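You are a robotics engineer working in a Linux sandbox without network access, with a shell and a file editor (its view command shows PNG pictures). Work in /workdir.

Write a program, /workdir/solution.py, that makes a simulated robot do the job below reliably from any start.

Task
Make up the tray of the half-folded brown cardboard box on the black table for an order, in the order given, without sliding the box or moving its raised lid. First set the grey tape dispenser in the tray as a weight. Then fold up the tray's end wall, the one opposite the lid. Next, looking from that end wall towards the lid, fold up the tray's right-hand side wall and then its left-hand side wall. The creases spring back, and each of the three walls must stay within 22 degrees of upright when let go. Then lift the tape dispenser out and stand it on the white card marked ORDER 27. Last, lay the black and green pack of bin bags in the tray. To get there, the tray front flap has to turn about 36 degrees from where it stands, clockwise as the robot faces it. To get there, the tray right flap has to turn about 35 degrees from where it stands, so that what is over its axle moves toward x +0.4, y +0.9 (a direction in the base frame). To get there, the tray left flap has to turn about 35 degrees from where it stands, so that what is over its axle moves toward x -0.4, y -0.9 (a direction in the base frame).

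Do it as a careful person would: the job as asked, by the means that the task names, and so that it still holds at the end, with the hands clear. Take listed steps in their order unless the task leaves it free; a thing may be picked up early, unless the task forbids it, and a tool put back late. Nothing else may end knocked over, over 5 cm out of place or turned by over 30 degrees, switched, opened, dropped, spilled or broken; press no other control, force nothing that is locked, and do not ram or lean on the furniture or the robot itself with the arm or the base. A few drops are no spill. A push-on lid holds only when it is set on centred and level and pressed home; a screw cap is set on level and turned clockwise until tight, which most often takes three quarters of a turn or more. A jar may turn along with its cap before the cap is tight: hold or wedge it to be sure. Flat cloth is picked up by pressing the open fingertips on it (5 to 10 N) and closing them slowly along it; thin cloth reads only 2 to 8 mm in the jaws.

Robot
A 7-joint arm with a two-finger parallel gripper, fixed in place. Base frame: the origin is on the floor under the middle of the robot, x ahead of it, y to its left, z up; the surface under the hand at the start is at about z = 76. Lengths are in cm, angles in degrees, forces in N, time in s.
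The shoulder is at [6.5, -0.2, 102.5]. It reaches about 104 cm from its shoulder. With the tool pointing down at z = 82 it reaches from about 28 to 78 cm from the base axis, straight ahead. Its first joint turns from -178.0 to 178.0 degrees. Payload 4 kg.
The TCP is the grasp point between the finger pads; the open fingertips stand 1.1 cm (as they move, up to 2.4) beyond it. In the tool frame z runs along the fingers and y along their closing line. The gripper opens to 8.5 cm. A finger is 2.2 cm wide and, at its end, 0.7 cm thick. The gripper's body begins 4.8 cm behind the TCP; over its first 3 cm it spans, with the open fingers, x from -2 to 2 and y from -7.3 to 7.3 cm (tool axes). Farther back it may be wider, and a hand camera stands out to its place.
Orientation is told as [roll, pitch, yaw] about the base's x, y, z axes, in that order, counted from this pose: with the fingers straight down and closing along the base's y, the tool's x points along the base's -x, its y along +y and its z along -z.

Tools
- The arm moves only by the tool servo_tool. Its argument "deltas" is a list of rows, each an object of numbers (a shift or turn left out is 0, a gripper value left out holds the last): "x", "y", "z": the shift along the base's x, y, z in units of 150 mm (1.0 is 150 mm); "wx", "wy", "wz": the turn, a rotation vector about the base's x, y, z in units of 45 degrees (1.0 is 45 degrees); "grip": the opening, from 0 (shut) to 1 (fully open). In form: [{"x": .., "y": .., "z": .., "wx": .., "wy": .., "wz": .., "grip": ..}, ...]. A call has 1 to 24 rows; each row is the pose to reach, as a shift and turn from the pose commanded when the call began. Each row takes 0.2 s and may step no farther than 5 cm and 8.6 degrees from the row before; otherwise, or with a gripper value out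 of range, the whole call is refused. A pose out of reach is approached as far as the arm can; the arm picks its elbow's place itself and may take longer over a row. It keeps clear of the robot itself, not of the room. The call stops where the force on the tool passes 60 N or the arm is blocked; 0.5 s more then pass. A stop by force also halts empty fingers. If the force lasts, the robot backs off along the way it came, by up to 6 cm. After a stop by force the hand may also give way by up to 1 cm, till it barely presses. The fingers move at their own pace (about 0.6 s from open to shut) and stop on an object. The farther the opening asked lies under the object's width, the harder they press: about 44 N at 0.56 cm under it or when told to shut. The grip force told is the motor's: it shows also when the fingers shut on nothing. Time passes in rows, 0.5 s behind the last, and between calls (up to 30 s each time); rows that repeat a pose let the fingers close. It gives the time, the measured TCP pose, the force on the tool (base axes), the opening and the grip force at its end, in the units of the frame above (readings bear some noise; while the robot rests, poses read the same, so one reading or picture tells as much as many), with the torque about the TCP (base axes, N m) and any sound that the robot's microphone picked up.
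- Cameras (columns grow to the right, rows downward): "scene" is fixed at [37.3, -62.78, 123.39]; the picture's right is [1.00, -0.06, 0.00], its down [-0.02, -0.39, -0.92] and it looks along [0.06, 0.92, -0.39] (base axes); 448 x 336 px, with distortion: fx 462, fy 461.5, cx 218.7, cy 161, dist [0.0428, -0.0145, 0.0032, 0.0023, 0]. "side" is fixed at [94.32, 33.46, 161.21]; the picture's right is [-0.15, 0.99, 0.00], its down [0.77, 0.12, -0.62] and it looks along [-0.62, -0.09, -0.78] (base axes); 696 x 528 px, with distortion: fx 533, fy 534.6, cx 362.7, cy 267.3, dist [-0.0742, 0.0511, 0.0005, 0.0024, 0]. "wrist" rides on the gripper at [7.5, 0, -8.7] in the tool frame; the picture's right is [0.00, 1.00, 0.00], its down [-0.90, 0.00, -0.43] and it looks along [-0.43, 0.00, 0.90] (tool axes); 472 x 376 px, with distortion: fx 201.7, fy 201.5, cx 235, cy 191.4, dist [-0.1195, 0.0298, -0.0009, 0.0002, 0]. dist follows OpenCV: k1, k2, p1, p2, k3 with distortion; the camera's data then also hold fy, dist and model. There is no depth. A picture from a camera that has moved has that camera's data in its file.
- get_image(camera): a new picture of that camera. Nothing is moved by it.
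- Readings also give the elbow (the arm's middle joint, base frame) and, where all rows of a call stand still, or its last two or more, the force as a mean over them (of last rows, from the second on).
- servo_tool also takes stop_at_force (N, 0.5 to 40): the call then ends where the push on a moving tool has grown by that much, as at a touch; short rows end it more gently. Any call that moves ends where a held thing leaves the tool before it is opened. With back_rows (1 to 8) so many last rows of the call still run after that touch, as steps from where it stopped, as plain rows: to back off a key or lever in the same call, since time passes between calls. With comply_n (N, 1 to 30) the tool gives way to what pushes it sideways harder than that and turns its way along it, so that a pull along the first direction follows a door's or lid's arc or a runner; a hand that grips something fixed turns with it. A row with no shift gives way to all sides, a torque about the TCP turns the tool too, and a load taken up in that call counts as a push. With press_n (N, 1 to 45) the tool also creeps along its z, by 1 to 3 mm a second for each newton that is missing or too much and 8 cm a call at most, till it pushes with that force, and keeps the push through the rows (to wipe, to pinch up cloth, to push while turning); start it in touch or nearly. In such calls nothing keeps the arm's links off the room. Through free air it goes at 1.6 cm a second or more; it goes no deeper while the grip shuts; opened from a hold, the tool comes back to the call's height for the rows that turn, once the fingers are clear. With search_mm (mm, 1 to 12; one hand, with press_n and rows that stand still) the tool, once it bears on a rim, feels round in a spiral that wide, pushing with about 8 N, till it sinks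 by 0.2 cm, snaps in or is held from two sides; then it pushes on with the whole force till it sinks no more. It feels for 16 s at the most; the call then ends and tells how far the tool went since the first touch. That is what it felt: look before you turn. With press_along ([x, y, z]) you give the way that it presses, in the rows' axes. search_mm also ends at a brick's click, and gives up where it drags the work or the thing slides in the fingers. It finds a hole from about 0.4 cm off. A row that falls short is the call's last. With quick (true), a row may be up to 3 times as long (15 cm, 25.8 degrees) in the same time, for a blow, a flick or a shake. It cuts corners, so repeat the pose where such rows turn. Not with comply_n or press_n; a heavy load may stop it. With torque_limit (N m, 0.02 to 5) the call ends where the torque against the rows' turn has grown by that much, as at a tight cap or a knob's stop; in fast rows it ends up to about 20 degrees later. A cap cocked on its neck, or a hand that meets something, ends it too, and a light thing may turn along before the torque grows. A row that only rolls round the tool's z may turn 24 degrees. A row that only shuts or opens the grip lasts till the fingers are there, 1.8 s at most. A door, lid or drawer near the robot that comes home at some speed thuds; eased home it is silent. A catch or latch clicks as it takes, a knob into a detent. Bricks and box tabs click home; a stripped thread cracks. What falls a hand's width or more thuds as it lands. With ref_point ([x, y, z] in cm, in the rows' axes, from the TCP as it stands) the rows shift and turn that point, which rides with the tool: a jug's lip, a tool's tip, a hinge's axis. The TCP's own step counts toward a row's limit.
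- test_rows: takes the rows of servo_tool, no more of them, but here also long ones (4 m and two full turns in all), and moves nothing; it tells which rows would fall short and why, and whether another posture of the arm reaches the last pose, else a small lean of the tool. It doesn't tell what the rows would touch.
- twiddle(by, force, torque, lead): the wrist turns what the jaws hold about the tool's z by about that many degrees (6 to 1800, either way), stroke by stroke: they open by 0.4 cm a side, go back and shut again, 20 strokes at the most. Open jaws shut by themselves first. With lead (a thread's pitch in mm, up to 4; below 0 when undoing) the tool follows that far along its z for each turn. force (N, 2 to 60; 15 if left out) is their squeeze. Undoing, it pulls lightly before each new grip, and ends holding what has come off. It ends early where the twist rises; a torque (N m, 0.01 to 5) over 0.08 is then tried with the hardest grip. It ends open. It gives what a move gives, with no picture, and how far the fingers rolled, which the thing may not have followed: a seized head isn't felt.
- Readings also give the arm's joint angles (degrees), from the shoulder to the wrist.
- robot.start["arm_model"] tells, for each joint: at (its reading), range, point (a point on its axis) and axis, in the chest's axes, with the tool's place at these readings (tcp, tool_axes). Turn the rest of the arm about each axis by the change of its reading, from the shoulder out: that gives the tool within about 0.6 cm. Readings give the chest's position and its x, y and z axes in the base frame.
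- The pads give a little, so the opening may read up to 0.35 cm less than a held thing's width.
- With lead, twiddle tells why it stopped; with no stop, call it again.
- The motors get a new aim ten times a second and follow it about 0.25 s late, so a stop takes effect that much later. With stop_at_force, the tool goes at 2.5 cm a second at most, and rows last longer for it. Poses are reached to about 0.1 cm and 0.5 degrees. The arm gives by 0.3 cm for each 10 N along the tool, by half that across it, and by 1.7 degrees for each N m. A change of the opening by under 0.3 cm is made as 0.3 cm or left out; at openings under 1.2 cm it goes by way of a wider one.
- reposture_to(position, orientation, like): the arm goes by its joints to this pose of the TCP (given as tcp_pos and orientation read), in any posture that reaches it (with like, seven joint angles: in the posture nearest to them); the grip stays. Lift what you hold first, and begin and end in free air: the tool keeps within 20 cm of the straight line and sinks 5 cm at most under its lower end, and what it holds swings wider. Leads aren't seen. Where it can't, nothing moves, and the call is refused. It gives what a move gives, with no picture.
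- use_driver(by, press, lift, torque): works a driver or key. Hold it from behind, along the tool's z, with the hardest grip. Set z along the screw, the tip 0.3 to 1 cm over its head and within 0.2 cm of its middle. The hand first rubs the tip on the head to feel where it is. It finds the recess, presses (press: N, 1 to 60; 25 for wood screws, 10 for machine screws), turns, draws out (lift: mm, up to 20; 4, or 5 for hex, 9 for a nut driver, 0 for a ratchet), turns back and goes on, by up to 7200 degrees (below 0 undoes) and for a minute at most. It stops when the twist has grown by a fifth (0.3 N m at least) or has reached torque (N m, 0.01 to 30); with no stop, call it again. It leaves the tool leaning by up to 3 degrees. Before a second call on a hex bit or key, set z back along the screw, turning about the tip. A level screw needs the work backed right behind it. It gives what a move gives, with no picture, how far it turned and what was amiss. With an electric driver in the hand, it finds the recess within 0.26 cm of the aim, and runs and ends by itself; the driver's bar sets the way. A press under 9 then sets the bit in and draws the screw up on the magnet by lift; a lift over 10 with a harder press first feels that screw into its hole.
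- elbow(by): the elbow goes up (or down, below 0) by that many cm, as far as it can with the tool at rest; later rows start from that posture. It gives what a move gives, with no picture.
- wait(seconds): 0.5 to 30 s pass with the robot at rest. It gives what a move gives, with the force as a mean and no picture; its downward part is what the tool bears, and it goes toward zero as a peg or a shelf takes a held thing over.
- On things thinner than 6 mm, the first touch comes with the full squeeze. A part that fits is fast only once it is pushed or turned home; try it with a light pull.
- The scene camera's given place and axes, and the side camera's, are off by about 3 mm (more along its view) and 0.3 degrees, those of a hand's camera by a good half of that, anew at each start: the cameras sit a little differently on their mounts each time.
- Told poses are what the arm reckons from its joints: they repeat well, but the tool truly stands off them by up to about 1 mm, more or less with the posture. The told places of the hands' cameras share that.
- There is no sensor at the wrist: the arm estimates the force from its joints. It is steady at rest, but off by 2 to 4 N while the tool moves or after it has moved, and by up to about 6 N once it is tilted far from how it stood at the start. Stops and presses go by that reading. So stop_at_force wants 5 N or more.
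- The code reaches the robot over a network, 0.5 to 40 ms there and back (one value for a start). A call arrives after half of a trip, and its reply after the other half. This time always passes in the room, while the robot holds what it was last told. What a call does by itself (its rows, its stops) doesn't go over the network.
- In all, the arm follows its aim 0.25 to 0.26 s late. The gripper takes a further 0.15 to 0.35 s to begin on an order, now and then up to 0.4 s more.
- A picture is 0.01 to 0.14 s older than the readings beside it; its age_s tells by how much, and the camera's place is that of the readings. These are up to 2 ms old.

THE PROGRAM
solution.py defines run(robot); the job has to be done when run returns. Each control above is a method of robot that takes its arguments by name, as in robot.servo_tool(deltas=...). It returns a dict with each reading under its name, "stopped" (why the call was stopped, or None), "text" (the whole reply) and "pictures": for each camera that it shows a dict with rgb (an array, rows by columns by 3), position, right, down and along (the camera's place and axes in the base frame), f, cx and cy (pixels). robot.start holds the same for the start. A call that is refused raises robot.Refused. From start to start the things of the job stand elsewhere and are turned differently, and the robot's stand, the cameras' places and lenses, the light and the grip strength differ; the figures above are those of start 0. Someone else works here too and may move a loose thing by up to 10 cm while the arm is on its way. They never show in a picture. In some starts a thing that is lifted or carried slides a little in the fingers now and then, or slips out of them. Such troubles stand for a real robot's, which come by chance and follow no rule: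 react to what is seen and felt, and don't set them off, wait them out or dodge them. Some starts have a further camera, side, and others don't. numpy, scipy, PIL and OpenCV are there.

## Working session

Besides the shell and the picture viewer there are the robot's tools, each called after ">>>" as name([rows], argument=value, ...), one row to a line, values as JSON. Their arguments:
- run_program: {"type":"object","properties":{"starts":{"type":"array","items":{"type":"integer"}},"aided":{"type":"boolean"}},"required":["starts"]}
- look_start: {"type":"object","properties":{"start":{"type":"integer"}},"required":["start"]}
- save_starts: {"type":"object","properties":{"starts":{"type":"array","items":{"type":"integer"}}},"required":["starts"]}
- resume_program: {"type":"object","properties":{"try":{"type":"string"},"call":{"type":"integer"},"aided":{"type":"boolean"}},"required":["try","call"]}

Start 0 reads:
t: 0.0
tcp_pos: [23.54, 39.53, 104.55]
orientation: [0.0, 0.0, 0.1]
wrist_force: [0.0, 0.0, 0.0]
moment: [0.0, 0.0, 0.0]
finger_gap: 8.53
grip_force: 0.1
joint angles: [64.9, 17.4, -1.4, 85.7, 0.4, 76.8, 113.8]
elbow: [11.8, 11.21, 142.59]
chest position: [0.01, 0.01, 102.48]
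chest axes: [[1.0, 0.0, 0.0], [0.0, 1.0, 0.0], [0.0, 0.0, 1.0]]
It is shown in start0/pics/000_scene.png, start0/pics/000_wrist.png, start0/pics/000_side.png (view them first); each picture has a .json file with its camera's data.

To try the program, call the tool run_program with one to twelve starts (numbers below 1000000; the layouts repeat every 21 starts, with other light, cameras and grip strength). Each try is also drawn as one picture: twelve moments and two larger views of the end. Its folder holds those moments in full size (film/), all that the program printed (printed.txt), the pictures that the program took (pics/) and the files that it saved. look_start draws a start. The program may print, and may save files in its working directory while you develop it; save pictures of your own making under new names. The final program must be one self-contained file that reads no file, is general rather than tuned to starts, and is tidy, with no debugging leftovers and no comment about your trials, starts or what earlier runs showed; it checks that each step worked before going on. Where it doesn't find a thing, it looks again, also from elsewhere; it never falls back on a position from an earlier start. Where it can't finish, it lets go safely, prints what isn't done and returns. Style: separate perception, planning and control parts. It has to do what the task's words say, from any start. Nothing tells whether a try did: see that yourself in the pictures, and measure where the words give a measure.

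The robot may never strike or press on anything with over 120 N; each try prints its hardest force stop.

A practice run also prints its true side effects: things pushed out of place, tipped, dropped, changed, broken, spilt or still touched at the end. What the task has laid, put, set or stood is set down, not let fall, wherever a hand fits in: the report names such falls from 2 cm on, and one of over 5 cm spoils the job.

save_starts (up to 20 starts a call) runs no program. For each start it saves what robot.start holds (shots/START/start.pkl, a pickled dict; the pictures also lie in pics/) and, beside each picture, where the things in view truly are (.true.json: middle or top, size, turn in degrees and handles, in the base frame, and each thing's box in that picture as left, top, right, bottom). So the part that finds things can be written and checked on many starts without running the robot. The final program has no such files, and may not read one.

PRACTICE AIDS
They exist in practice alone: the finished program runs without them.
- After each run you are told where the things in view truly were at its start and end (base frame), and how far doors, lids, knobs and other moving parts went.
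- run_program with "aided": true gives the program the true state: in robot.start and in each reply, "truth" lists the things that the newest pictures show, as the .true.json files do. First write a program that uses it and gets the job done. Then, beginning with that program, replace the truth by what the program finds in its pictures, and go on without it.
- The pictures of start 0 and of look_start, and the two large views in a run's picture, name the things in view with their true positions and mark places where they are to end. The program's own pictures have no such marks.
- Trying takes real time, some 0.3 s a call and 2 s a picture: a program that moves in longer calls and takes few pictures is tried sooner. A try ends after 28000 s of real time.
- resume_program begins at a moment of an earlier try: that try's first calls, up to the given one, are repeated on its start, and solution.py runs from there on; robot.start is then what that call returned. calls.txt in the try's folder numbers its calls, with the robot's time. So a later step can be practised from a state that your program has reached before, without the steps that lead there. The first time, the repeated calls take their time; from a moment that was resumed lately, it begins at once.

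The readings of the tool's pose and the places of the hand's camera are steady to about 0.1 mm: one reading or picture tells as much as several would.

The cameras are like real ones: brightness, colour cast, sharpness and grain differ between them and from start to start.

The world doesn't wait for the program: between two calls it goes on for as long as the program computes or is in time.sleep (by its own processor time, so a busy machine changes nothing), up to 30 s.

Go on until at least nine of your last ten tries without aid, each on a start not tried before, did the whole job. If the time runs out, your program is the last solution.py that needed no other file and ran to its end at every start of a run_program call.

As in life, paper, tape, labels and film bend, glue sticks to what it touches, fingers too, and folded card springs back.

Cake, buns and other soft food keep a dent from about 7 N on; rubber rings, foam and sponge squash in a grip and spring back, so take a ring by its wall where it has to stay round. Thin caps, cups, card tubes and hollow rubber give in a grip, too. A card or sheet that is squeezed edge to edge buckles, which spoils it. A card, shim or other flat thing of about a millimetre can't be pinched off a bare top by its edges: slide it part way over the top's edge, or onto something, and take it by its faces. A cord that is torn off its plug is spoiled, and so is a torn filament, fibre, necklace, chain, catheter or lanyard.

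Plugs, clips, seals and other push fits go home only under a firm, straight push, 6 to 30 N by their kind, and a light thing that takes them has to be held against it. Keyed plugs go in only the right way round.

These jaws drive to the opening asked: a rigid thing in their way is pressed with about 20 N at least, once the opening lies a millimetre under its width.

```bash
cd /workdir; ls -laR . | head -50; for f in start0/pics/*.json; do echo $f; cat $f; echo; done; nproc; free -g; python3 -c "import numpy, scipy, cv2, PIL, sys; print(sys.version, numpy.__version__, scipy.__version__, cv2.__version__, PIL.__version__)"; pip list 2>/dev/null
```

```text
.:
total 16
drwxr-xr-x  4 agent agent 4096 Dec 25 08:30 .
drwxr-xr-x 22 root  root  4096 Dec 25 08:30 ..
drwxr-xr-x  2 agent agent 4096 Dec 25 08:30 pics
drwxr-xr-x  3 agent agent 4096 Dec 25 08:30 start0

./pics:
total 8
drwxr-xr-x 2 agent agent 4096 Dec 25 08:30 .
drwxr-xr-x 4 agent agent 4096 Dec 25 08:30 ..

./start0:
total 12
drwxr-xr-x 3 agent agent 4096 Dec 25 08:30 .
drwxr-xr-x 4 agent agent 4096 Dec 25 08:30 ..
drwxr-xr-x 2 agent agent 4096 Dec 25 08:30 pics

./start0/pics:
total 1128
drwxr-xr-x 2 agent agent   4096 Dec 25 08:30 .
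drwxr-xr-x 3 agent agent   4096 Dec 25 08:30 ..
-rw-r--r-- 1 agent agent    274 Jan  1  1970 000_scene.json
-rw-r--r-- 1 agent agent 263020 Jan  1  1970 000_scene.png
-rw-r--r-- 1 agent agent    274 Jan  1  1970 000_side.json
-rw-r--r-- 1 agent agent 567084 Jan  1  1970 000_side.png
-rw-r--r-- 1 agent agent    272 Jan  1  1970 000_wrist.json
-rw-r--r-- 1 agent agent 296944 Jan  1  1970 000_wrist.png
start0/pics/000_scene.json
{"position": [37.3, -62.78, 123.39], "right": [0.9981, -0.0612, 0.0], "down": [-0.0239, -0.3907, -0.9202], "along": [0.0563, 0.9185, -0.3915], "f": 462.0, "cx": 218.7, "cy": 161.0, "fy": 461.5, "dist": [0.0428, -0.0145, 0.0032, 0.0023, 0], "model": "radial", "age_s": 0.023}
start0/pics/000_side.json
{"position": [94.32, 33.46, 161.21], "right": [-0.1515, 0.9885, 0.0], "down": [0.7722, 0.1183, -0.6243], "along": [-0.6171, -0.0946, -0.7812], "f": 533.0, "cx": 362.7, "cy": 267.3, "fy": 534.6, "dist": [-0.0742, 0.0511, 0.0005, 0.0024, 0], "model": "radial", "age_s": 0.048}
start0/pics/000_wrist.json
{"position": [15.94, 39.51, 113.29], "right": [-0.0026, 1.0, 0.0011], "down": [0.9027, 0.0019, 0.4304], "along": [0.4304, 0.0022, -0.9027], "f": 201.7, "cx": 235.0, "cy": 191.4, "fy": 201.5, "dist": [-0.1195, 0.0298, -0.0009, 0.0002, 0], "model": "radial", "age_s": 0.033}
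2
               total        used        free      shared  buff/cache   available
Mem:               3           0           3           0           0           3
Swap:              0           0           0
3.13.15 (main, Aug  5 2026, 12:25:43) [GCC 15.3.0] 2.3.5 1.16.1 4.12.0 12.3.0
```

View /workdir/start0/pics/000_scene.png

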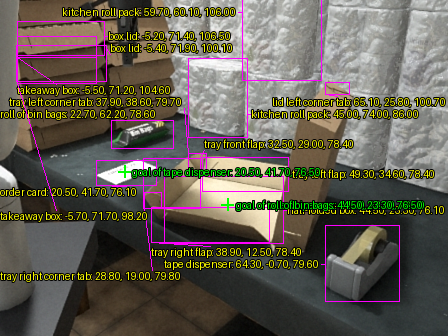

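View /workdir/start0/pics/000_wrist.png

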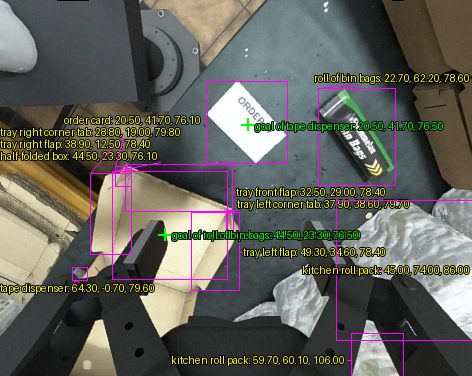

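View /workdir/start0/pics/000_side.png

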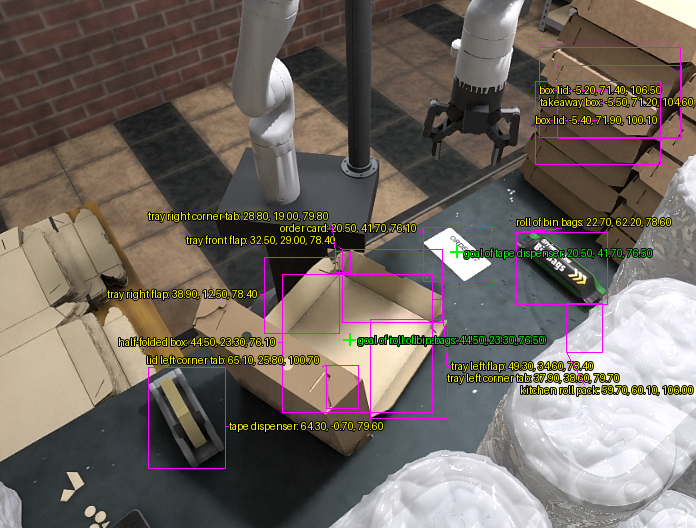

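>>> save_starts(starts=[0,1,2,3,4,5,6,7,8,9,10,11,12,13,14,15,16,17,18,19])

```text
shots/0: start.pkl, pics/000_scene.true.json, pics/000_wrist.true.json, pics/000_side.true.json
shots/1: start.pkl, pics/000_scene.true.json, pics/000_wrist.true.json, pics/000_side.true.json
shots/2: start.pkl, pics/000_scene.true.json, pics/000_wrist.true.json, pics/000_side.true.json
shots/3: start.pkl, pics/000_scene.true.json, pics/000_wrist.true.json, pics/000_side.true.json
shots/4: start.pkl, pics/000_scene.true.json, pics/000_wrist.true.json, pics/000_side.true.json
shots/5: start.pkl, pics/000_scene.true.json, pics/000_wrist.true.json, pics/000_side.true.json
shots/6: start.pkl, pics/000_scene.true.json, pics/000_wrist.true.json, pics/000_side.true.json
shots/7: start.pkl, pics/000_scene.true.json, pics/000_wrist.true.json, pics/000_side.true.json
shots/8: start.pkl, pics/000_scene.true.json, pics/000_wrist.true.json, pics/000_side.true.json
shots/9: start.pkl, pics/000_scene.true.json, pics/000_wrist.true.json, pics/000_side.true.json
shots/10: start.pkl, pics/000_scene.true.json, pics/000_wrist.true.json, pics/000_side.true.json
shots/11: start.pkl, pics/000_scene.true.json, pics/000_wrist.true.json, pics/000_side.true.json
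shots/12: start.pkl, pics/000_scene.true.json, pics/000_wrist.true.json, pics/000_side.true.json
shots/13: start.pkl, pics/000_scene.true.json, pics/000_wrist.true.json, pics/000_side.true.json
shots/14: start.pkl, pics/000_scene.true.json, pics/000_wrist.true.json, pics/000_side.true.json
shots/15: start.pkl, pics/000_scene.true.json, pics/000_wrist.true.json, pics/000_side.true.json
shots/16: start.pkl, pics/000_scene.true.json, pics/000_wrist.true.json, pics/000_side.true.json
shots/17: start.pkl, pics/000_scene.true.json, pics/000_wrist.true.json, pics/000_side.true.json
shots/18: start.pkl, pics/000_scene.true.json, pics/000_wrist.true.json, pics/000_side.true.json
shots/19: start.pkl, pics/000_scene.true.json, pics/000_wrist.true.json, pics/000_side.true.json
```

```bash
cd /workdir; ls shots/0 shots/0/pics; cat shots/0/pics/000_side.true.json; echo; python3 -c "
import pickle
s=pickle.load(open('shots/0/start.pkl','rb'))
for k,v in s.items():
    if k=='pictures':
        for c,p in v.items():
            print(c,{a:(b if a!='rgb' else b.shape) for a,b in p.items()})
    else: print(k,':',v)
"
```

```text
shots/0:
pics
start.pkl

shots/0/pics:
000_scene.json
000_scene.png
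000_scene.true.json
000_side.json
000_side.png
000_side.true.json
000_wrist.json
000_wrist.png
000_wrist.true.json
{"time_s": 0.0, "things": [{"name": "tape dispenser", "centre": [64.3, -0.7, 79.6], "size": [15.0, 5.8, 7.2], "yaw": 45.0, "tilt": 0, "foot_top_z": [76.0, 83.2], "box": [148, 367, 225, 468]}, {"name": "half-folded box", "centre": [44.5, 23.3, 76.1], "size": [23.3, 21.2, 0.2], "yaw": -25.0, "tilt": 0, "foot_top_z": [76.0, 76.2], "box": [282, 274, 432, 412]}, {"name": "tray front flap", "centre": [32.5, 29.0, 78.4], "handles": [[31.4, 29.5, 80.1]], "moves": "turns", "axis": [0.42, 0.91, 0.0], "pivot": [34.0, 28.3, 76.1], "now": 54.0, "shut_open": [90.0, 0.0], "box": [342, 249, 442, 322]}, {"name": "tray right flap", "centre": [38.9, 12.5, 78.4], "handles": [[38.9, 11.2, 80.1]], "moves": "turns", "axis": [-0.91, 0.42, 0.0], "pivot": [40.1, 13.7, 76.1], "now": 55.0, "shut_open": [90.0, 0.0], "box": [264, 257, 339, 333]}, {"name": "tray left flap", "centre": [49.3, 34.6, 78.4], "handles": [[50.2, 35.5, 80.1]], "moves": "turns", "axis": [0.91, -0.42, 0.0], "pivot": [49.0, 32.9, 76.1], "now": 55.0, "shut_open": [90.0, 0.0], "box": [370, 319, 447, 418]}, {"name": "order card", "centre": [20.5, 41.7, 76.1], "size": [12.7, 7.6, 0.2], "yaw": 45.0, "tilt": 0, "foot_top_z": [76.0, 76.2], "box": [423, 227, 491, 281]}, {"name": "roll of bin bags", "centre": [22.7, 62.2, 78.6], "size": [19.0, 5.0, 5.3], "yaw": 45.0, "tilt": 2, "foot_top_z": [75.9, 81.4], "box": [516, 232, 607, 304]}, {"name": "tray left corner tab", "centre": [37.9, 38.6, 79.7], "handles": [[39.5, 38.6, 80.1]], "moves": "turns", "axis": [0.53, -0.25, -0.81], "pivot": [36.8, 38.3, 78.4], "now": 64.0, "shut_open": [90.0, 0.0], "box": [432, 299, 443, 319]}, {"name": "tray right corner tab", "centre": [28.8, 19.0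, 79.8], "handles": [[30.2, 18.1, 80.3]], "moves": "turns", "axis": [-0.53, 0.25, 0.81], "pivot": [28.1, 19.6, 78.4], "now": 81.0, "shut_open": [90.0, 0.0], "box": [335, 251, 350, 272]}, {"name": "kitchen roll pack", "centre": [59.7, 60.1, 106.0], "size": [20.4, 10.3, 20.0], "yaw": -46.0, "tilt": 0, "foot_top_z": [96.0, 116.0], "box": [566, 303, 602, 352]}, {"name": "box lid", "centre": [-5.2, 71.4, 106.5], "handles": [[4.0, 79.7, 103.0]], "moves": "turns", "axis": [0.67, -0.74, 0.0], "pivot": [-14.2, 63.3, 101.8], "now": -0.0, "shut_open": [0.0, 98.0], "box": [539, 47, 680, 137]}, {"name": "takeaway box", "centre": [-5.5, 71.2, 104.6], "size": [23.4, 21.9, 5.8], "yaw": -138.0, "tilt": 0, "foot_top_z": [101.7, 107.5], "box": [557, 65, 681, 138]}, {"name": "box lid", "centre": [-5.4, 71.9, 100.1], "handles": [[4.0, 80.1, 96.6]], "moves": "turns", "axis": [0.66, -0.75, 0.0], "pivot": [-14.5, 64.0, 95.4], "now": -0.0, "shut_open": [0.0, 98.0], "box": [535, 81, 660, 164]}, {"name": "lid left corner tab", "centre": [65.1, 25.8, 100.7], "handles": [[64.5, 24.2, 100.6]], "moves": "turns", "axis": [0.68, -0.63, -0.39], "pivot": [66.5, 26.6, 100.3], "now": 85.4, "shut_open": [85.0, 0.0], "box": [326, 365, 358, 408]}, {"name": "takeaway box", "centre": [-5.7, 71.7, 98.2], "size": [23.4, 21.9, 5.8], "yaw": -139.0, "tilt": 0, "foot_top_z": [95.3, 101.1]}, {"name": "kitchen roll pack", "centre": [45.0, 74.0, 86.0], "size": [20.4, 10.3, 20.0], "yaw": -40.0, "tilt": 0, "foot_top_z": [76.0, 96.0]}]}
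stopped : None
text : t: 0.0
tcp_pos: [23.54, 39.53, 104.55]
orientation: [0.0, 0.0, 0.1]
wrist_force: [0.0, 0.0, 0.0]
moment: [0.0, 0.0, 0.0]
finger_gap: 8.53
grip_force: 0.1
joint angles: [64.9, 17.4, -1.4, 85.7, 0.4, 76.8, 113.8]
elbow: [11.8, 11.21, 142.59]
chest position: [0.01, 0.01, 102.48]
chest axes: [[1.0, 0.0, 0.0], [0.0, 1.0, 0.0], [0.0, 0.0, 1.0]]
t : 0.0
tcp_pos : [23.54, 39.53, 104.55]
orientation : [0.0, 0.0, 0.1]
wrist_force : [0.0, 0.0, 0.0]
moment : [0.0, 0.0, 0.0]
finger_gap : 8.53
grip_force : 0.1
joint angles : [64.9, 17.4, -1.4, 85.7, 0.4, 76.8, 113.8]
elbow : [11.8, 11.21, 142.59]
chest position : [0.01, 0.01, 102.48]
chest axes : [[1.0, 0.0, 0.0], [0.0, 1.0, 0.0], [0.0, 0.0, 1.0]]
scene {'position': array([ 37.3 , -62.78, 123.39]), 'right': array([ 0.9981, -0.0612,  0.    ]), 'down': array([-0.0239, -0.3907, -0.9202]), 'along': array([ 0.0563,  0.9185, -0.3915]), 'f': 462.0, 'cx': 218.7, 'cy': 161.0, 'fy': 461.5, 'dist': array([ 0.0428, -0.0145,  0.0032,  0.0023,  0.    ]), 'model': 'radial', 'age_s': 0.023, 'rgb': (336, 448, 3)}
wrist {'position': array([ 15.94,  39.51, 113.29]), 'right': array([-0.0026,  1.    ,  0.0011]), 'down': array([0.9027, 0.0019, 0.4304]), 'along': array([ 0.4304,  0.0022, -0.9027]), 'f': 201.7, 'cx': 235.0, 'cy': 191.4, 'fy': 201.5, 'dist': array([-0.1195,  0.0298, -0.0009,  0.0002,  0.    ]), 'model': 'radial', 'age_s': 0.033, 'rgb': (376, 472, 3)}
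side {'position': array([ 94.32,  33.46, 161.21]), 'right': array([-0.1515,  0.9885,  0.    ]), 'down': array([ 0.7722,  0.1183, -0.6243]), 'along': array([-0.6171, -0.0946, -0.7812]), 'f': 533.0, 'cx': 362.7, 'cy': 267.3, 'fy': 534.6, 'dist': array([-0.0742,  0.0511,  0.0005,  0.0024,  0.    ]), 'model': 'radial', 'age_s': 0.048, 'rgb': (528, 696, 3)}
arm_model : {'at': [64.91, 17.43, -1.35, 85.69, 0.43, 76.84, 113.8], 'range': [[-175.0, 175.0], [-126.0, 126.0], [-175.0, 175.0], [2.0, 145.0], [-175.0, 175.0], [-117.0, 117.0], [-175.0, 175.0]], 'point': [[6.0, 0.0, -12.84], [6.49, -0.23, 0.0], [9.74, 5.21, 20.07], [11.82, 11.17, 40.15], [19.4, 30.02, 35.42], [23.53, 39.47, 33.02], [23.52, 39.49, 16.27]], 'axis': [[0.0, 0.0, 1.0], [-0.9057, 0.424, 0.0], [-0.127, -0.2713, -0.9541], [-0.915, 0.4035, 0.0071], [-0.3915, -0.8918, 0.2269], [-0.9157, 0.4019, -0.0003], [-0.0005, -0.0006, 1.0]], 'slides': [False, False, False, False, False, False, False], 'tcp': [23.53, 39.5, 2.07], 'tool_axes': [[-1.0, -0.0018, -0.0005], [-0.0018, 1.0, 0.0006], [0.0005, 0.0006, -1.0]]}
```

>>> save_starts(starts=[20,21,22,23,24,25,26,27,28,29,30,31,32,33,34,35,36,37,38,39])

```text
shots/20: start.pkl, pics/000_scene.true.json, pics/000_wrist.true.json, pics/000_side.true.json
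shots/21: start.pkl, pics/000_scene.true.json, pics/000_wrist.true.json, pics/000_side.true.json
shots/22: start.pkl, pics/000_scene.true.json, pics/000_wrist.true.json, pics/000_side.true.json
shots/23: start.pkl, pics/000_scene.true.json, pics/000_wrist.true.json, pics/000_side.true.json
shots/24: start.pkl, pics/000_scene.true.json, pics/000_wrist.true.json, pics/000_side.true.json
shots/25: start.pkl, pics/000_scene.true.json, pics/000_wrist.true.json, pics/000_side.true.json
shots/26: start.pkl, pics/000_scene.true.json, pics/000_wrist.true.json, pics/000_side.true.json
shots/27: start.pkl, pics/000_scene.true.json, pics/000_wrist.true.json, pics/000_side.true.json
shots/28: start.pkl, pics/000_scene.true.json, pics/000_wrist.true.json, pics/000_side.true.json
shots/29: start.pkl, pics/000_scene.true.json, pics/000_wrist.true.json, pics/000_side.true.json
shots/30: start.pkl, pics/000_scene.true.json, pics/000_wrist.true.json, pics/000_side.true.json
shots/31: start.pkl, pics/000_scene.true.json, pics/000_wrist.true.json, pics/000_side.true.json
shots/32: start.pkl, pics/000_scene.true.json, pics/000_wrist.true.json, pics/000_side.true.json
shots/33: start.pkl, pics/000_scene.true.json, pics/000_wrist.true.json, pics/000_side.true.json
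shots/34: start.pkl, pics/000_scene.true.json, pics/000_wrist.true.json, pics/000_side.true.json
shots/35: start.pkl, pics/000_scene.true.json, pics/000_wrist.true.json, pics/000_side.true.json
shots/36: start.pkl, pics/000_scene.true.json, pics/000_wrist.true.json, pics/000_side.true.json
shots/37: start.pkl, pics/000_scene.true.json, pics/000_wrist.true.json, pics/000_side.true.json
shots/38: start.pkl, pics/000_scene.true.json, pics/000_wrist.true.json, pics/000_side.true.json
shots/39: start.pkl, pics/000_scene.true.json, pics/000_wrist.true.json, pics/000_side.true.json
```

```bash
cd /workdir; mkdir -p dev view; cat > dev/common.py <<'E'
import pickle, json, glob, os, numpy as np, cv2
def load(n):
    s=pickle.load(open(f'/workdir/shots/{n}/start.pkl','rb'))
    T={}
    for f in sorted(glob.glob(f'/workdir/shots/{n}/pics/*.true.json')):
        for t in json.load(open(f))['things']:
            key=t['name']
            if key in T and T[key]['centre']!=t['centre']:
                key=key+str(t['centre'])
            T.setdefault(key,t)
    return s,T
E
cd dev; python3 -c "
from common import *
for n in range(40):
    s,T=load(n)
    def f(k):
        t=T.get(k)
        if not t: return 'NONE'
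        return '%s %s y%s'%(t['centre'],t.get('size'),t.get('yaw'))
    print(n,list(s['pictures']),s['tcp_pos'],s['orientation'], s['chest position'])
    for k in ['half-folded box','tape dispenser','order card','roll of bin bags']: print('    ',k,f(k))
    print('     ',[(k,T[k]['now']) for k in T if k.startswith('tray')])
"
```

```text
0 ['scene', 'wrist', 'side'] [23.54, 39.53, 104.55] [0.0, 0.0, 0.1] [0.01, 0.01, 102.48]
     half-folded box [44.5, 23.3, 76.1] [23.3, 21.2, 0.2] y-25.0
     tape dispenser [64.3, -0.7, 79.6] [15.0, 5.8, 7.2] y45.0
     order card [20.5, 41.7, 76.1] [12.7, 7.6, 0.2] y45.0
     roll of bin bags [22.7, 62.2, 78.6] [19.0, 5.0, 5.3] y45.0
      [('tray front flap', 54.0), ('tray right flap', 55.0), ('tray left flap', 55.0), ('tray left corner tab', 64.0), ('tray right corner tab', 81.0)]
1 ['scene', 'wrist', 'side'] [45.57, -5.97, 104.25] [0.0, 0.0, 0.0] [0.0, -0.0, 102.47]
     half-folded box [55.2, 26.9, 76.1] [23.3, 21.2, 0.2] y-25.0
     tape dispenser [75.0, 2.8, 79.6] [15.0, 5.8, 7.2] y45.0
     order card [31.1, 45.3, 76.1] [12.7, 7.6, 0.2] y45.0
     roll of bin bags [33.3, 65.7, 78.6] [19.0, 5.0, 5.3] y45.0
      [('tray front flap', 54.0), ('tray right flap', 55.0), ('tray left flap', 55.0), ('tray right corner tab', 81.0)]
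2 ['scene', 'wrist', 'side'] [31.53, 40.5, 102.8] [0.0, 0.0, 0.1] [-0.0, 0.01, 102.47]
     half-folded box [44.5, 30.4, 76.1] [23.3, 21.2, 0.2] y-25.0
     tape dispenser [64.3, 6.4, 79.6] [15.0, 5.8, 7.2] y45.0
     order card [20.5, 48.8, 76.1] [12.7, 7.6, 0.2] y45.0
     roll of bin bags [22.7, 69.2, 78.6] [19.0, 5.0, 5.3] y45.0
      [('tray front flap', 54.0), ('tray right flap', 55.0), ('tray left flap', 55.0), ('tray left corner tab', 64.0), ('tray right corner tab', 81.0)]
3 ['scene', 'wrist', 'side'] [45.78, -4.08, 104.25] [-0.1, 0.0, 0.0] [-0.01, -0.01, 102.48]
     half-folded box [51.6, 23.3, 76.1] [23.3, 21.2, 0.2] y-25.0
     tape dispenser [71.4, -0.7, 79.6] [15.0, 5.8, 7.2] y45.0
     order card [27.6, 41.7, 76.1] [12.7, 7.6, 0.2] y45.0
     roll of bin bags [29.8, 62.2, 78.6] [19.0, 5.0, 5.3] y45.0
      [('tray front flap', 54.0), ('tray right flap', 55.0), ('tray left flap', 55.0), ('tray right corner tab', 81.0)]
4 ['scene', 'wrist', 'side'] [52.73, 13.04, 108.25] [0.0, 0.0, 0.1] [-0.0, 0.02, 102.49]
     half-folded box [51.6, 30.4, 76.1] [23.3, 21.2, 0.2] y-25.0
     tape dispenser [71.4, 6.4, 79.6] [15.0, 5.8, 7.2] y45.0
     order card [27.6, 48.8, 76.1] [12.7, 7.6, 0.2] y45.0
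     roll of bin bags [29.7, 69.2, 78.6] [19.0, 5.0, 5.3] y45.0
      [('tray front flap', 54.0), ('tray right flap', 55.0), ('tray left flap', 55.0), ('tray right corner tab', 81.0)]
5 ['scene', 'wrist', 'side'] [45.78, 4.33, 107.28] [-0.1, -0.1, 0.0] [-0.02, -0.01, 102.48]
     half-folded box [51.6, 30.4, 76.1] [23.3, 21.2, 0.2] y-25.0
     tape dispenser [71.4, 6.4, 79.6] [15.0, 5.8, 7.2] y45.0
     order card [27.6, 48.8, 76.1] [12.7, 7.6, 0.2] y45.0
     roll of bin bags [29.7, 69.2, 78.6] [19.0, 5.0, 5.3] y45.0
      [('tray front flap', 54.0), ('tray right flap', 55.0), ('tray left flap', 55.0), ('tray right corner tab', 81.0)]
6 ['scene', 'wrist', 'side'] [45.64, 6.14, 108.89] [0.1, 0.0, 0.1] [-0.01, -0.0, 102.49]
     half-folded box [44.5, 23.4, 76.1] [23.3, 21.2, 0.2] y-25.0
     tape dispenser [64.3, -0.7, 79.6] [15.0, 5.8, 7.2] y45.0
     order card [20.5, 41.7, 76.1] [12.7, 7.6, 0.2] y45.0
     roll of bin bags [22.7, 62.2, 78.6] [19.0, 5.0, 5.3] y45.0
      [('tray front flap', 54.0), ('tray right flap', 55.0), ('tray left flap', 55.0), ('tray right corner tab', 81.0)]
7 ['scene', 'wrist', 'side'] [48.34, 24.81, 106.53] [0.0, 0.0, 0.0] [-0.0, 0.0, 102.47]
     half-folded box [62.2, 26.9, 76.1] [23.3, 21.2, 0.2] y-25.0
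     tape dispenser [82.0, 2.9, 79.6] [15.0, 5.8, 7.2] y45.0
     order card [38.2, 45.3, 76.1] [12.7, 7.6, 0.2] y45.0
     roll of bin bags [40.4, 65.7, 78.6] [19.0, 5.0, 5.3] y45.0
      [('tray front flap', 54.0), ('tray right flap', 55.0), ('tray left flap', 55.0), ('tray right corner tab', 81.0), ('tray left corner tab', 64.0)]
8 ['scene', 'wrist', 'side'] [47.36, 26.65, 103.4] [-0.1, 0.1, -0.1] [-0.01, 0.0, 102.47]
     half-folded box [48.1, 26.9, 76.1] [23.3, 21.2, 0.2] y-25.0
     tape dispenser [67.9, 2.9, 79.6] [15.0, 5.8, 7.2] y45.0
     order card [24.0, 45.3, 76.1] [12.7, 7.6, 0.2] y45.0
     roll of bin bags [26.2, 65.7, 78.6] [19.0, 5.0, 5.3] y45.0
      [('tray front flap', 54.0), ('tray right flap', 55.0), ('tray left flap', 55.0), ('tray right corner tab', 81.0), ('tray left corner tab', 64.0)]
9 ['scene', 'wrist', 'side'] [52.76, -13.04, 101.48] [0.0, 0.0, 0.1] [0.01, -0.0, 102.47]
     half-folded box [62.2, 26.9, 76.1] [23.3, 21.2, 0.2] y-25.0
     tape dispenser [82.0, 2.9, 79.6] [15.0, 5.8, 7.2] y45.0
     order card [38.2, 45.3, 76.1] [12.7, 7.6, 0.2] y45.0
     roll of bin bags [40.4, 65.7, 78.6] [19.0, 5.0, 5.3] y45.0
      [('tray front flap', 54.0), ('tray right flap', 55.0), ('tray left flap', 55.0), ('tray right corner tab', 81.0), ('tray right flap[68.2, -28.6, 64.3]', 16.5), ('tray right flap[67.9, -28.6, 63.8]', 9.6), ('tray right flap[67.9, -28.4, 63.4]', 5.7), ('tray right flap[67.8, -28.4, 63.1]', 2.7)]
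10 ['scene', 'wrist', 'side'] [43.44, 15.02, 108.13] [0.0, 0.0, 0.0] [-0.0, -0.01, 102.51]
     half-folded box [44.5, 30.4, 76.1] [23.3, 21.2, 0.2] y-25.0
     tape dispenser [64.3, 6.4, 79.6] [15.0, 5.8, 7.2] y45.0
     order card [20.5, 48.8, 76.1] [12.7, 7.6, 0.2] y45.0
     roll of bin bags [22.7, 69.2, 78.6] [19.0, 5.0, 5.3] y45.0
      [('tray front flap', 54.0), ('tray right flap', 55.0), ('tray left flap', 55.0), ('tray right corner tab', 81.0)]
11 ['scene', 'wrist', 'side'] [13.6, 43.94, 107.47] [0.0, 0.0, 0.1] [-0.0, 0.0, 102.48]
     half-folded box [44.5, 23.4, 76.1] [23.3, 21.2, 0.2] y-25.0
     tape dispenser [64.3, -0.7, 79.6] [15.0, 5.8, 7.2] y45.0
     order card [20.5, 41.7, 76.1] [12.7, 7.6, 0.2] y45.0
     roll of bin bags [22.7, 62.2, 78.6] [19.0, 5.0, 5.3] y45.0
      [('tray front flap', 54.0), ('tray right flap', 55.0), ('tray left flap', 55.0), ('tray left corner tab', 64.0)]
12 ['scene', 'wrist', 'side'] [26.12, 37.9, 103.15] [0.1, -0.1, 0.0] [-0.01, -0.01, 102.5]
     half-folded box [55.2, 19.8, 76.1] [23.3, 21.2, 0.2] y-25.0
     tape dispenser [75.0, -4.2, 79.6] [15.0, 5.8, 7.2] y45.0
     order card [31.1, 38.2, 76.1] [12.7, 7.6, 0.2] y45.0
     roll of bin bags [33.3, 58.6, 78.6] [19.0, 5.0, 5.3] y45.0
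      [('tray front flap', 54.0), ('tray right flap', 55.0), ('tray left flap', 55.0), ('tray left corner tab', 64.0), ('tray right corner tab', 81.0)]
13 ['scene', 'wrist', 'side'] [21.58, 41.15, 104.56] [0.0, 0.0, 0.0] [0.0, -0.01, 102.48]
     half-folded box [48.1, 19.8, 76.1] [23.3, 21.2, 0.2] y-25.0
     tape dispenser [67.9, -4.2, 79.6] [15.0, 5.8, 7.2] y45.0
     order card [24.0, 38.2, 76.1] [12.7, 7.6, 0.2] y45.0
     roll of bin bags [26.2, 58.6, 78.6] [19.0, 5.0, 5.3] y45.0
      [('tray front flap', 54.0), ('tray right flap', 55.0), ('tray left flap', 55.0), ('tray left corner tab', 64.0), ('tray right corner tab', 81.0)]
14 ['scene', 'wrist', 'side'] [42.45, 17.86, 104.05] [0.0, -0.1, 0.1] [-0.01, -0.01, 102.47]
     half-folded box [44.5, 30.4, 76.1] [23.3, 21.2, 0.2] y-25.0
     tape dispenser [64.3, 6.4, 79.6] [15.0, 5.8, 7.2] y45.0
     order card [20.5, 48.8, 76.1] [12.7, 7.6, 0.2] y45.0
     roll of bin bags [22.7, 69.2, 78.6] [19.0, 5.0, 5.3] y45.0
      [('tray front flap', 54.0), ('tray right flap', 55.0), ('tray left flap', 55.0), ('tray right corner tab', 81.0)]
15 ['scene', 'wrist', 'side'] [43.97, 9.56, 109.87] [0.0, 0.0, 0.0] [0.0, 0.0, 102.47]
     half-folded box [48.1, 19.8, 76.1] [23.3, 21.2, 0.2] y-25.0
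     tape dispenser [67.9, -4.2, 79.6] [15.0, 5.8, 7.2] y45.0
     order card [24.0, 38.2, 76.1] [12.7, 7.6, 0.2] y45.0
     roll of bin bags [26.2, 58.6, 78.6] [19.0, 5.0, 5.3] y45.0
      [('tray front flap', 54.0), ('tray right flap', 55.0), ('tray left flap', 55.0), ('tray right corner tab', 81.0)]
16 ['scene', 'wrist', 'side'] [26.63, 37.45, 105.63] [0.0, 0.0, 0.1] [0.01, 0.01, 102.48]
     half-folded box [55.2, 26.9, 76.1] [23.3, 21.2, 0.2] y-25.0
     tape dispenser [75.0, 2.8, 79.6] [15.0, 5.8, 7.2] y45.0
     order card [31.1, 45.3, 76.1] [12.7, 7.6, 0.2] y45.0
     roll of bin bags [33.3, 65.7, 78.6] [19.0, 5.0, 5.3] y45.0
      [('tray front flap', 54.0), ('tray right flap', 55.0), ('tray left flap', 55.0), ('tray right corner tab', 81.0), ('tray left corner tab', 64.0)]
17 ['scene', 'wrist', 'side'] [46.7, 27.76, 103.61] [0.0, 0.0, 0.1] [0.0, -0.01, 102.47]
     half-folded box [41.0, 26.9, 76.1] [23.3, 21.2, 0.2] y-25.0
     tape dispenser [60.8, 2.9, 79.6] [15.0, 5.8, 7.2] y45.0
     order card [17.0, 45.3, 76.1] [12.7, 7.6, 0.2] y45.0
     roll of bin bags [19.1, 65.7, 78.6] [19.0, 5.0, 5.3] y45.0
      [('tray front flap', 54.0), ('tray right flap', 55.0), ('tray left flap', 55.0), ('tray left corner tab', 64.0)]
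18 ['scene', 'wrist', 'side'] [34.91, 30.1, 102.13] [0.0, -0.1, 0.0] [-0.01, 0.01, 102.49]
     half-folded box [55.2, 26.9, 76.1] [23.3, 21.2, 0.2] y-25.0
     tape dispenser [75.0, 2.8, 79.6] [15.0, 5.8, 7.2] y45.0
     order card [31.1, 45.3, 76.1] [12.7, 7.6, 0.2] y45.0
     roll of bin bags [33.3, 65.7, 78.6] [19.0, 5.0, 5.3] y45.0
      [('tray front flap', 54.0), ('tray right flap', 55.0), ('tray left flap', 55.0), ('tray right corner tab', 81.0), ('tray left corner tab', 64.0)]
19 ['scene', 'wrist', 'side'] [20.56, 41.12, 103.93] [0.0, 0.0, 0.1] [-0.01, -0.0, 102.48]
     half-folded box [51.6, 23.4, 76.1] [23.3, 21.2, 0.2] y-25.0
     tape dispenser [71.4, -0.7, 79.6] [15.0, 5.8, 7.2] y45.0
     order card [27.6, 41.7, 76.1] [12.7, 7.6, 0.2] y45.0
     roll of bin bags [29.7, 62.2, 78.6] [19.0, 5.0, 5.3] y45.0
      [('tray front flap', 54.0), ('tray right flap', 55.0), ('tray left flap', 55.0), ('tray left corner tab', 64.0), ('tray right corner tab', 81.0)]
20 ['scene', 'wrist', 'side'] [52.01, 15.73, 100.4] [0.0, 0.0, 0.0] [-0.01, -0.01, 102.47]
     half-folded box [55.1, 26.9, 76.1] [23.3, 21.2, 0.2] y-25.0
     tape dispenser [75.0, 2.9, 79.6] [15.0, 5.8, 7.2] y45.0
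     order card [31.1, 45.3, 76.1] [12.7, 7.6, 0.2] y45.0
     roll of bin bags [33.3, 65.7, 78.6] [19.0, 5.0, 5.3] y45.0
      [('tray front flap', 54.0), ('tray right flap', 55.0), ('tray left flap', 55.0), ('tray right corner tab', 81.0)]
21 ['scene', 'wrist', 'side'] [48.2, 25.08, 102.25] [0.0, 0.0, 0.0] [0.0, 0.02, 102.47]
     half-folded box [44.5, 23.4, 76.1] [23.3, 21.2, 0.2] y-25.0
     tape dispenser [64.3, -0.7, 79.6] [15.0, 5.8, 7.2] y45.0
     order card [20.5, 41.7, 76.1] [12.7, 7.6, 0.2] y45.0
     roll of bin bags [22.7, 62.2, 78.6] [19.0, 5.0, 5.3] y45.0
      [('tray front flap', 54.0), ('tray right flap', 55.0), ('tray left flap', 55.0), ('tray left corner tab', 64.0)]
22 ['scene', 'wrist', 'side'] [42.06, 19.78, 109.53] [0.0, 0.0, 0.0] [-0.02, 0.01, 102.47]
     half-folded box [55.1, 26.9, 76.1] [23.3, 21.2, 0.2] y-25.0
     tape dispenser [75.0, 2.9, 79.6] [15.0, 5.8, 7.2] y45.0
     order card [31.1, 45.3, 76.1] [12.7, 7.6, 0.2] y45.0
     roll of bin bags [33.3, 65.7, 78.6] [19.0, 5.0, 5.3] y45.0
      [('tray front flap', 54.0), ('tray right flap', 55.0), ('tray left flap', 55.0), ('tray right corner tab', 81.0), ('tray left corner tab', 64.0)]
23 ['scene', 'wrist', 'side'] [44.72, 2.14, 105.42] [0.0, -0.1, 0.0] [-0.01, -0.0, 102.47]
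     half-folded box [44.5, 30.4, 76.1] [23.3, 21.2, 0.2] y-25.0
     tape dispenser [64.3, 6.4, 79.6] [15.0, 5.8, 7.2] y45.0
     order card [20.5, 48.8, 76.1] [12.7, 7.6, 0.2] y45.0
     roll of bin bags [22.7, 69.2, 78.6] [19.0, 5.0, 5.3] y45.0
      [('tray front flap', 54.0), ('tray right flap', 55.0), ('tray left flap', 55.0), ('tray right corner tab', 81.0)]
24 ['scene', 'wrist', 'side'] [52.72, -13.21, 102.68] [0.0, 0.0, 0.0] [0.01, 0.0, 102.48]
     half-folded box [51.6, 23.4, 76.1] [23.3, 21.2, 0.2] y-25.0
     tape dispenser [71.4, -0.7, 79.6] [15.0, 5.8, 7.2] y45.0
     order card [27.6, 41.7, 76.1] [12.7, 7.6, 0.2] y45.0
     roll of bin bags [29.7, 62.2, 78.6] [19.0, 5.0, 5.3] y45.0
      [('tray front flap', 54.0), ('tray right flap', 55.0), ('tray left flap', 55.0), ('tray right corner tab', -0.1), ('tray right corner tab[68.3, -22.4, 63.9]', -0.0)]
25 ['scene', 'wrist', 'side'] [17.66, 42.39, 104.01] [-0.2, -0.1, 0.1] [0.0, 0.01, 102.47]
     half-folded box [51.6, 30.4, 76.1] [23.3, 21.2, 0.2] y-25.0
     tape dispenser [71.4, 6.4, 79.6] [15.0, 5.8, 7.2] y45.0
     order card [27.6, 48.8, 76.1] [12.7, 7.6, 0.2] y45.0
     roll of bin bags [29.7, 69.2, 78.6] [19.0, 5.0, 5.3] y45.0
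      [('tray front flap', 54.0), ('tray right flap', 55.0), ('tray left flap', 55.0), ('tray right corner tab', 81.0), ('tray left corner tab', 64.0)]
26 ['scene', 'wrist', 'side'] [46.31, 28.48, 103.03] [0.0, 0.0, 0.0] [-0.01, -0.02, 102.48]
     half-folded box [51.6, 30.4, 76.1] [23.3, 21.2, 0.2] y-25.0
     tape dispenser [71.4, 6.4, 79.6] [15.0, 5.8, 7.2] y45.0
     order card [27.6, 48.8, 76.1] [12.7, 7.6, 0.2] y45.0
     roll of bin bags [29.7, 69.2, 78.6] [19.0, 5.0, 5.3] y45.0
      [('tray front flap', 54.0), ('tray right flap', 55.0), ('tray left flap', 55.0), ('tray right corner tab', 81.0), ('tray left corner tab', 64.0)]
27 ['scene', 'wrist', 'side'] [39.0, 24.37, 108.89] [0.0, 0.0, 0.1] [-0.01, -0.01, 102.5]
     half-folded box [44.5, 23.4, 76.1] [23.3, 21.2, 0.2] y-25.0
     tape dispenser [64.3, -0.7, 79.6] [15.0, 5.8, 7.2] y45.0
     order card [20.5, 41.7, 76.1] [12.7, 7.6, 0.2] y45.0
     roll of bin bags [22.7, 62.2, 78.6] [19.0, 5.0, 5.3] y45.0
      [('tray front flap', 54.0), ('tray right flap', 55.0), ('tray left flap', 55.0), ('tray right corner tab', 81.0), ('tray left corner tab', 64.0)]
28 ['scene', 'wrist', 'side'] [53.55, 9.09, 100.46] [0.0, 0.1, 0.0] [-0.02, 0.02, 102.46]
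     half-folded box [62.2, 26.9, 76.1] [23.3, 21.2, 0.2] y-25.0
     tape dispenser [82.0, 2.9, 79.6] [15.0, 5.8, 7.2] y45.0
     order card [38.2, 45.3, 76.1] [12.7, 7.6, 0.2] y45.0
     roll of bin bags [40.4, 65.7, 78.6] [19.0, 5.0, 5.3] y45.0
      [('tray front flap', 54.0), ('tray right flap', 55.0), ('tray left flap', 55.0), ('tray right corner tab', 81.0)]
29 ['scene', 'wrist', 'side'] [49.38, -5.17, 102.23] [-0.1, 0.1, 0.1] [0.0, 0.02, 102.47]
     half-folded box [48.1, 26.9, 76.1] [23.3, 21.2, 0.2] y-25.0
     tape dispenser [67.9, 2.9, 79.6] [15.0, 5.8, 7.2] y45.0
     order card [24.0, 45.3, 76.1] [12.7, 7.6, 0.2] y45.0
     roll of bin bags [26.2, 65.7, 78.6] [19.0, 5.0, 5.3] y45.0
      [('tray front flap', 54.0), ('tray right flap', 55.0), ('tray left flap', 55.0), ('tray right corner tab', 81.0)]
30 ['scene', 'wrist', 'side'] [19.51, 41.63, 103.5] [0.0, 0.0, 0.1] [0.02, -0.02, 102.48]
     half-folded box [62.2, 26.9, 76.1] [23.3, 21.2, 0.2] y-25.0
     tape dispenser [82.0, 2.9, 79.6] [15.0, 5.8, 7.2] y45.0
     order card [38.2, 45.3, 76.1] [12.7, 7.6, 0.2] y45.0
     roll of bin bags [40.4, 65.7, 78.6] [19.0, 5.0, 5.3] y45.0
      [('tray front flap', 54.0), ('tray right flap', 55.0), ('tray left flap', 55.0)]
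31 ['scene', 'wrist', 'side'] [46.0, 0.16, 109.48] [0.0, 0.0, -0.1] [-0.02, 0.01, 102.47]
     half-folded box [44.5, 30.4, 76.1] [23.3, 21.2, 0.2] y-25.0
     tape dispenser [64.3, 6.4, 79.6] [15.0, 5.8, 7.2] y45.0
     order card [20.5, 48.8, 76.1] [12.7, 7.6, 0.2] y45.0
     roll of bin bags [22.7, 69.2, 78.6] [19.0, 5.0, 5.3] y45.0
      [('tray front flap', 54.0), ('tray right flap', 55.0), ('tray left flap', 55.0), ('tray right corner tab', 81.0)]
32 ['scene', 'wrist', 'side'] [25.34, 36.2, 101.17] [0.0, 0.0, 0.2] [0.02, 0.01, 102.48]
     half-folded box [44.5, 23.4, 76.1] [23.3, 21.2, 0.2] y-25.0
     tape dispenser [64.3, -0.7, 79.6] [15.0, 5.8, 7.2] y45.0
     order card [20.5, 41.7, 76.1] [12.7, 7.6, 0.2] y45.0
     roll of bin bags [22.7, 62.2, 78.6] [19.0, 5.0, 5.3] y45.0
      [('tray front flap', 54.0), ('tray right flap', 55.0), ('tray left flap', 55.0), ('tray left corner tab', 64.0), ('tray right corner tab', 81.0)]
33 ['scene', 'wrist', 'side'] [43.82, 32.16, 106.27] [0.0, 0.0, 0.1] [0.02, 0.0, 102.46]
     half-folded box [55.1, 19.8, 76.1] [23.3, 21.2, 0.2] y-25.0
     tape dispenser [75.0, -4.2, 79.6] [15.0, 5.8, 7.2] y45.0
     order card [31.1, 38.2, 76.1] [12.7, 7.6, 0.2] y45.0
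     roll of bin bags [33.3, 58.6, 78.6] [19.0, 5.0, 5.3] y45.0
      [('tray front flap', 54.0), ('tray right flap', 55.0), ('tray left flap', 55.0), ('tray left corner tab', 64.0), ('tray right corner tab', 81.0)]
34 ['scene', 'wrist', 'side'] [44.45, 11.72, 105.92] [0.0, 0.0, 0.0] [-0.01, 0.0, 102.48]
     half-folded box [48.1, 19.8, 76.1] [23.3, 21.2, 0.2] y-25.0
     tape dispenser [67.9, -4.2, 79.6] [15.0, 5.8, 7.2] y45.0
     order card [24.0, 38.2, 76.1] [12.7, 7.6, 0.2] y45.0
     roll of bin bags [26.2, 58.6, 78.6] [19.0, 5.0, 5.3] y45.0
      [('tray front flap', 54.0), ('tray right flap', 55.0), ('tray left flap', 55.0), ('tray right corner tab', 81.0)]
35 ['scene', 'wrist', 'side'] [43.0, 30.38, 100.58] [0.0, 0.0, 0.0] [0.01, 0.01, 102.48]
     half-folded box [44.5, 30.4, 76.1] [23.3, 21.2, 0.2] y-25.0
     tape dispenser [64.3, 6.4, 79.6] [15.0, 5.8, 7.2] y45.0
     order card [20.5, 48.8, 76.1] [12.7, 7.6, 0.2] y45.0
     roll of bin bags [22.7, 69.2, 78.6] [19.0, 5.0, 5.3] y45.0
      [('tray front flap', 54.0), ('tray right flap', 55.0), ('tray left flap', 55.0), ('tray right corner tab', 81.0), ('tray left corner tab', 64.0)]
36 ['scene', 'wrist', 'side'] [46.96, -13.99, 100.66] [0.0, 0.0, 0.0] [-0.01, -0.02, 102.49]
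     half-folded box [48.1, 19.8, 76.1] [23.3, 21.2, 0.2] y-25.0
     tape dispenser [67.9, -4.2, 79.6] [15.0, 5.8, 7.2] y45.0
     order card [24.0, 38.2, 76.1] [12.7, 7.6, 0.2] y45.0
     roll of bin bags [26.2, 58.6, 78.6] [19.0, 5.0, 5.3] y45.0
      [('tray front flap', 54.0), ('tray right flap', 55.0), ('tray left flap', 55.0), ('tray right corner tab', 81.0), ('tray right corner tab[64.9, -26.0, 64.5]', -0.1)]
37 ['scene', 'wrist', 'side'] [53.65, -8.75, 99.28] [0.0, 0.0, 0.1] [-0.01, -0.0, 102.47]
     half-folded box [55.1, 26.9, 76.1] [23.3, 21.2, 0.2] y-25.0
     tape dispenser [75.0, 2.9, 79.6] [15.0, 5.8, 7.2] y45.0
     order card [31.1, 45.3, 76.1] [12.7, 7.6, 0.2] y45.0
     roll of bin bags [33.3, 65.7, 78.6] [19.0, 5.0, 5.3] y45.0
      [('tray front flap', 54.0), ('tray right flap', 55.0), ('tray left flap', 55.0), ('tray right corner tab', 81.0), ('tray right corner tab[72.0, -19.0, 64.5]', -0.1), ('tray right flap[61.1, -28.6, 64.3]', 16.5)]
38 ['scene', 'wrist', 'side'] [23.38, 44.92, 102.09] [0.0, 0.0, -0.1] [0.01, -0.01, 102.47]
     half-folded box [41.0, 26.9, 76.1] [23.3, 21.2, 0.2] y-25.0
     tape dispenser [60.8, 2.8, 79.6] [15.0, 5.8, 7.2] y45.0
     order card [17.0, 45.3, 76.1] [12.7, 7.6, 0.2] y45.0
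     roll of bin bags [19.2, 65.7, 78.6] [19.0, 5.0, 5.3] y45.0
      [('tray front flap', 54.0), ('tray right flap', 55.0), ('tray left flap', 55.0), ('tray left corner tab', 64.0), ('tray right corner tab', 81.0)]
39 ['scene', 'wrist', 'side'] [39.9, 27.68, 106.47] [0.0, 0.0, 0.0] [-0.01, 0.0, 102.47]
     half-folded box [55.1, 26.9, 76.1] [23.3, 21.2, 0.2] y-25.0
     tape dispenser [75.0, 2.9, 79.6] [15.0, 5.8, 7.2] y45.0
     order card [31.1, 45.3, 76.1] [12.7, 7.6, 0.2] y45.0
     roll of bin bags [33.3, 65.7, 78.6] [19.0, 5.0, 5.3] y45.0
      [('tray front flap', 54.0), ('tray right flap', 55.0), ('tray left flap', 55.0), ('tray right corner tab', 81.0), ('tray left corner tab', 64.0)]
```

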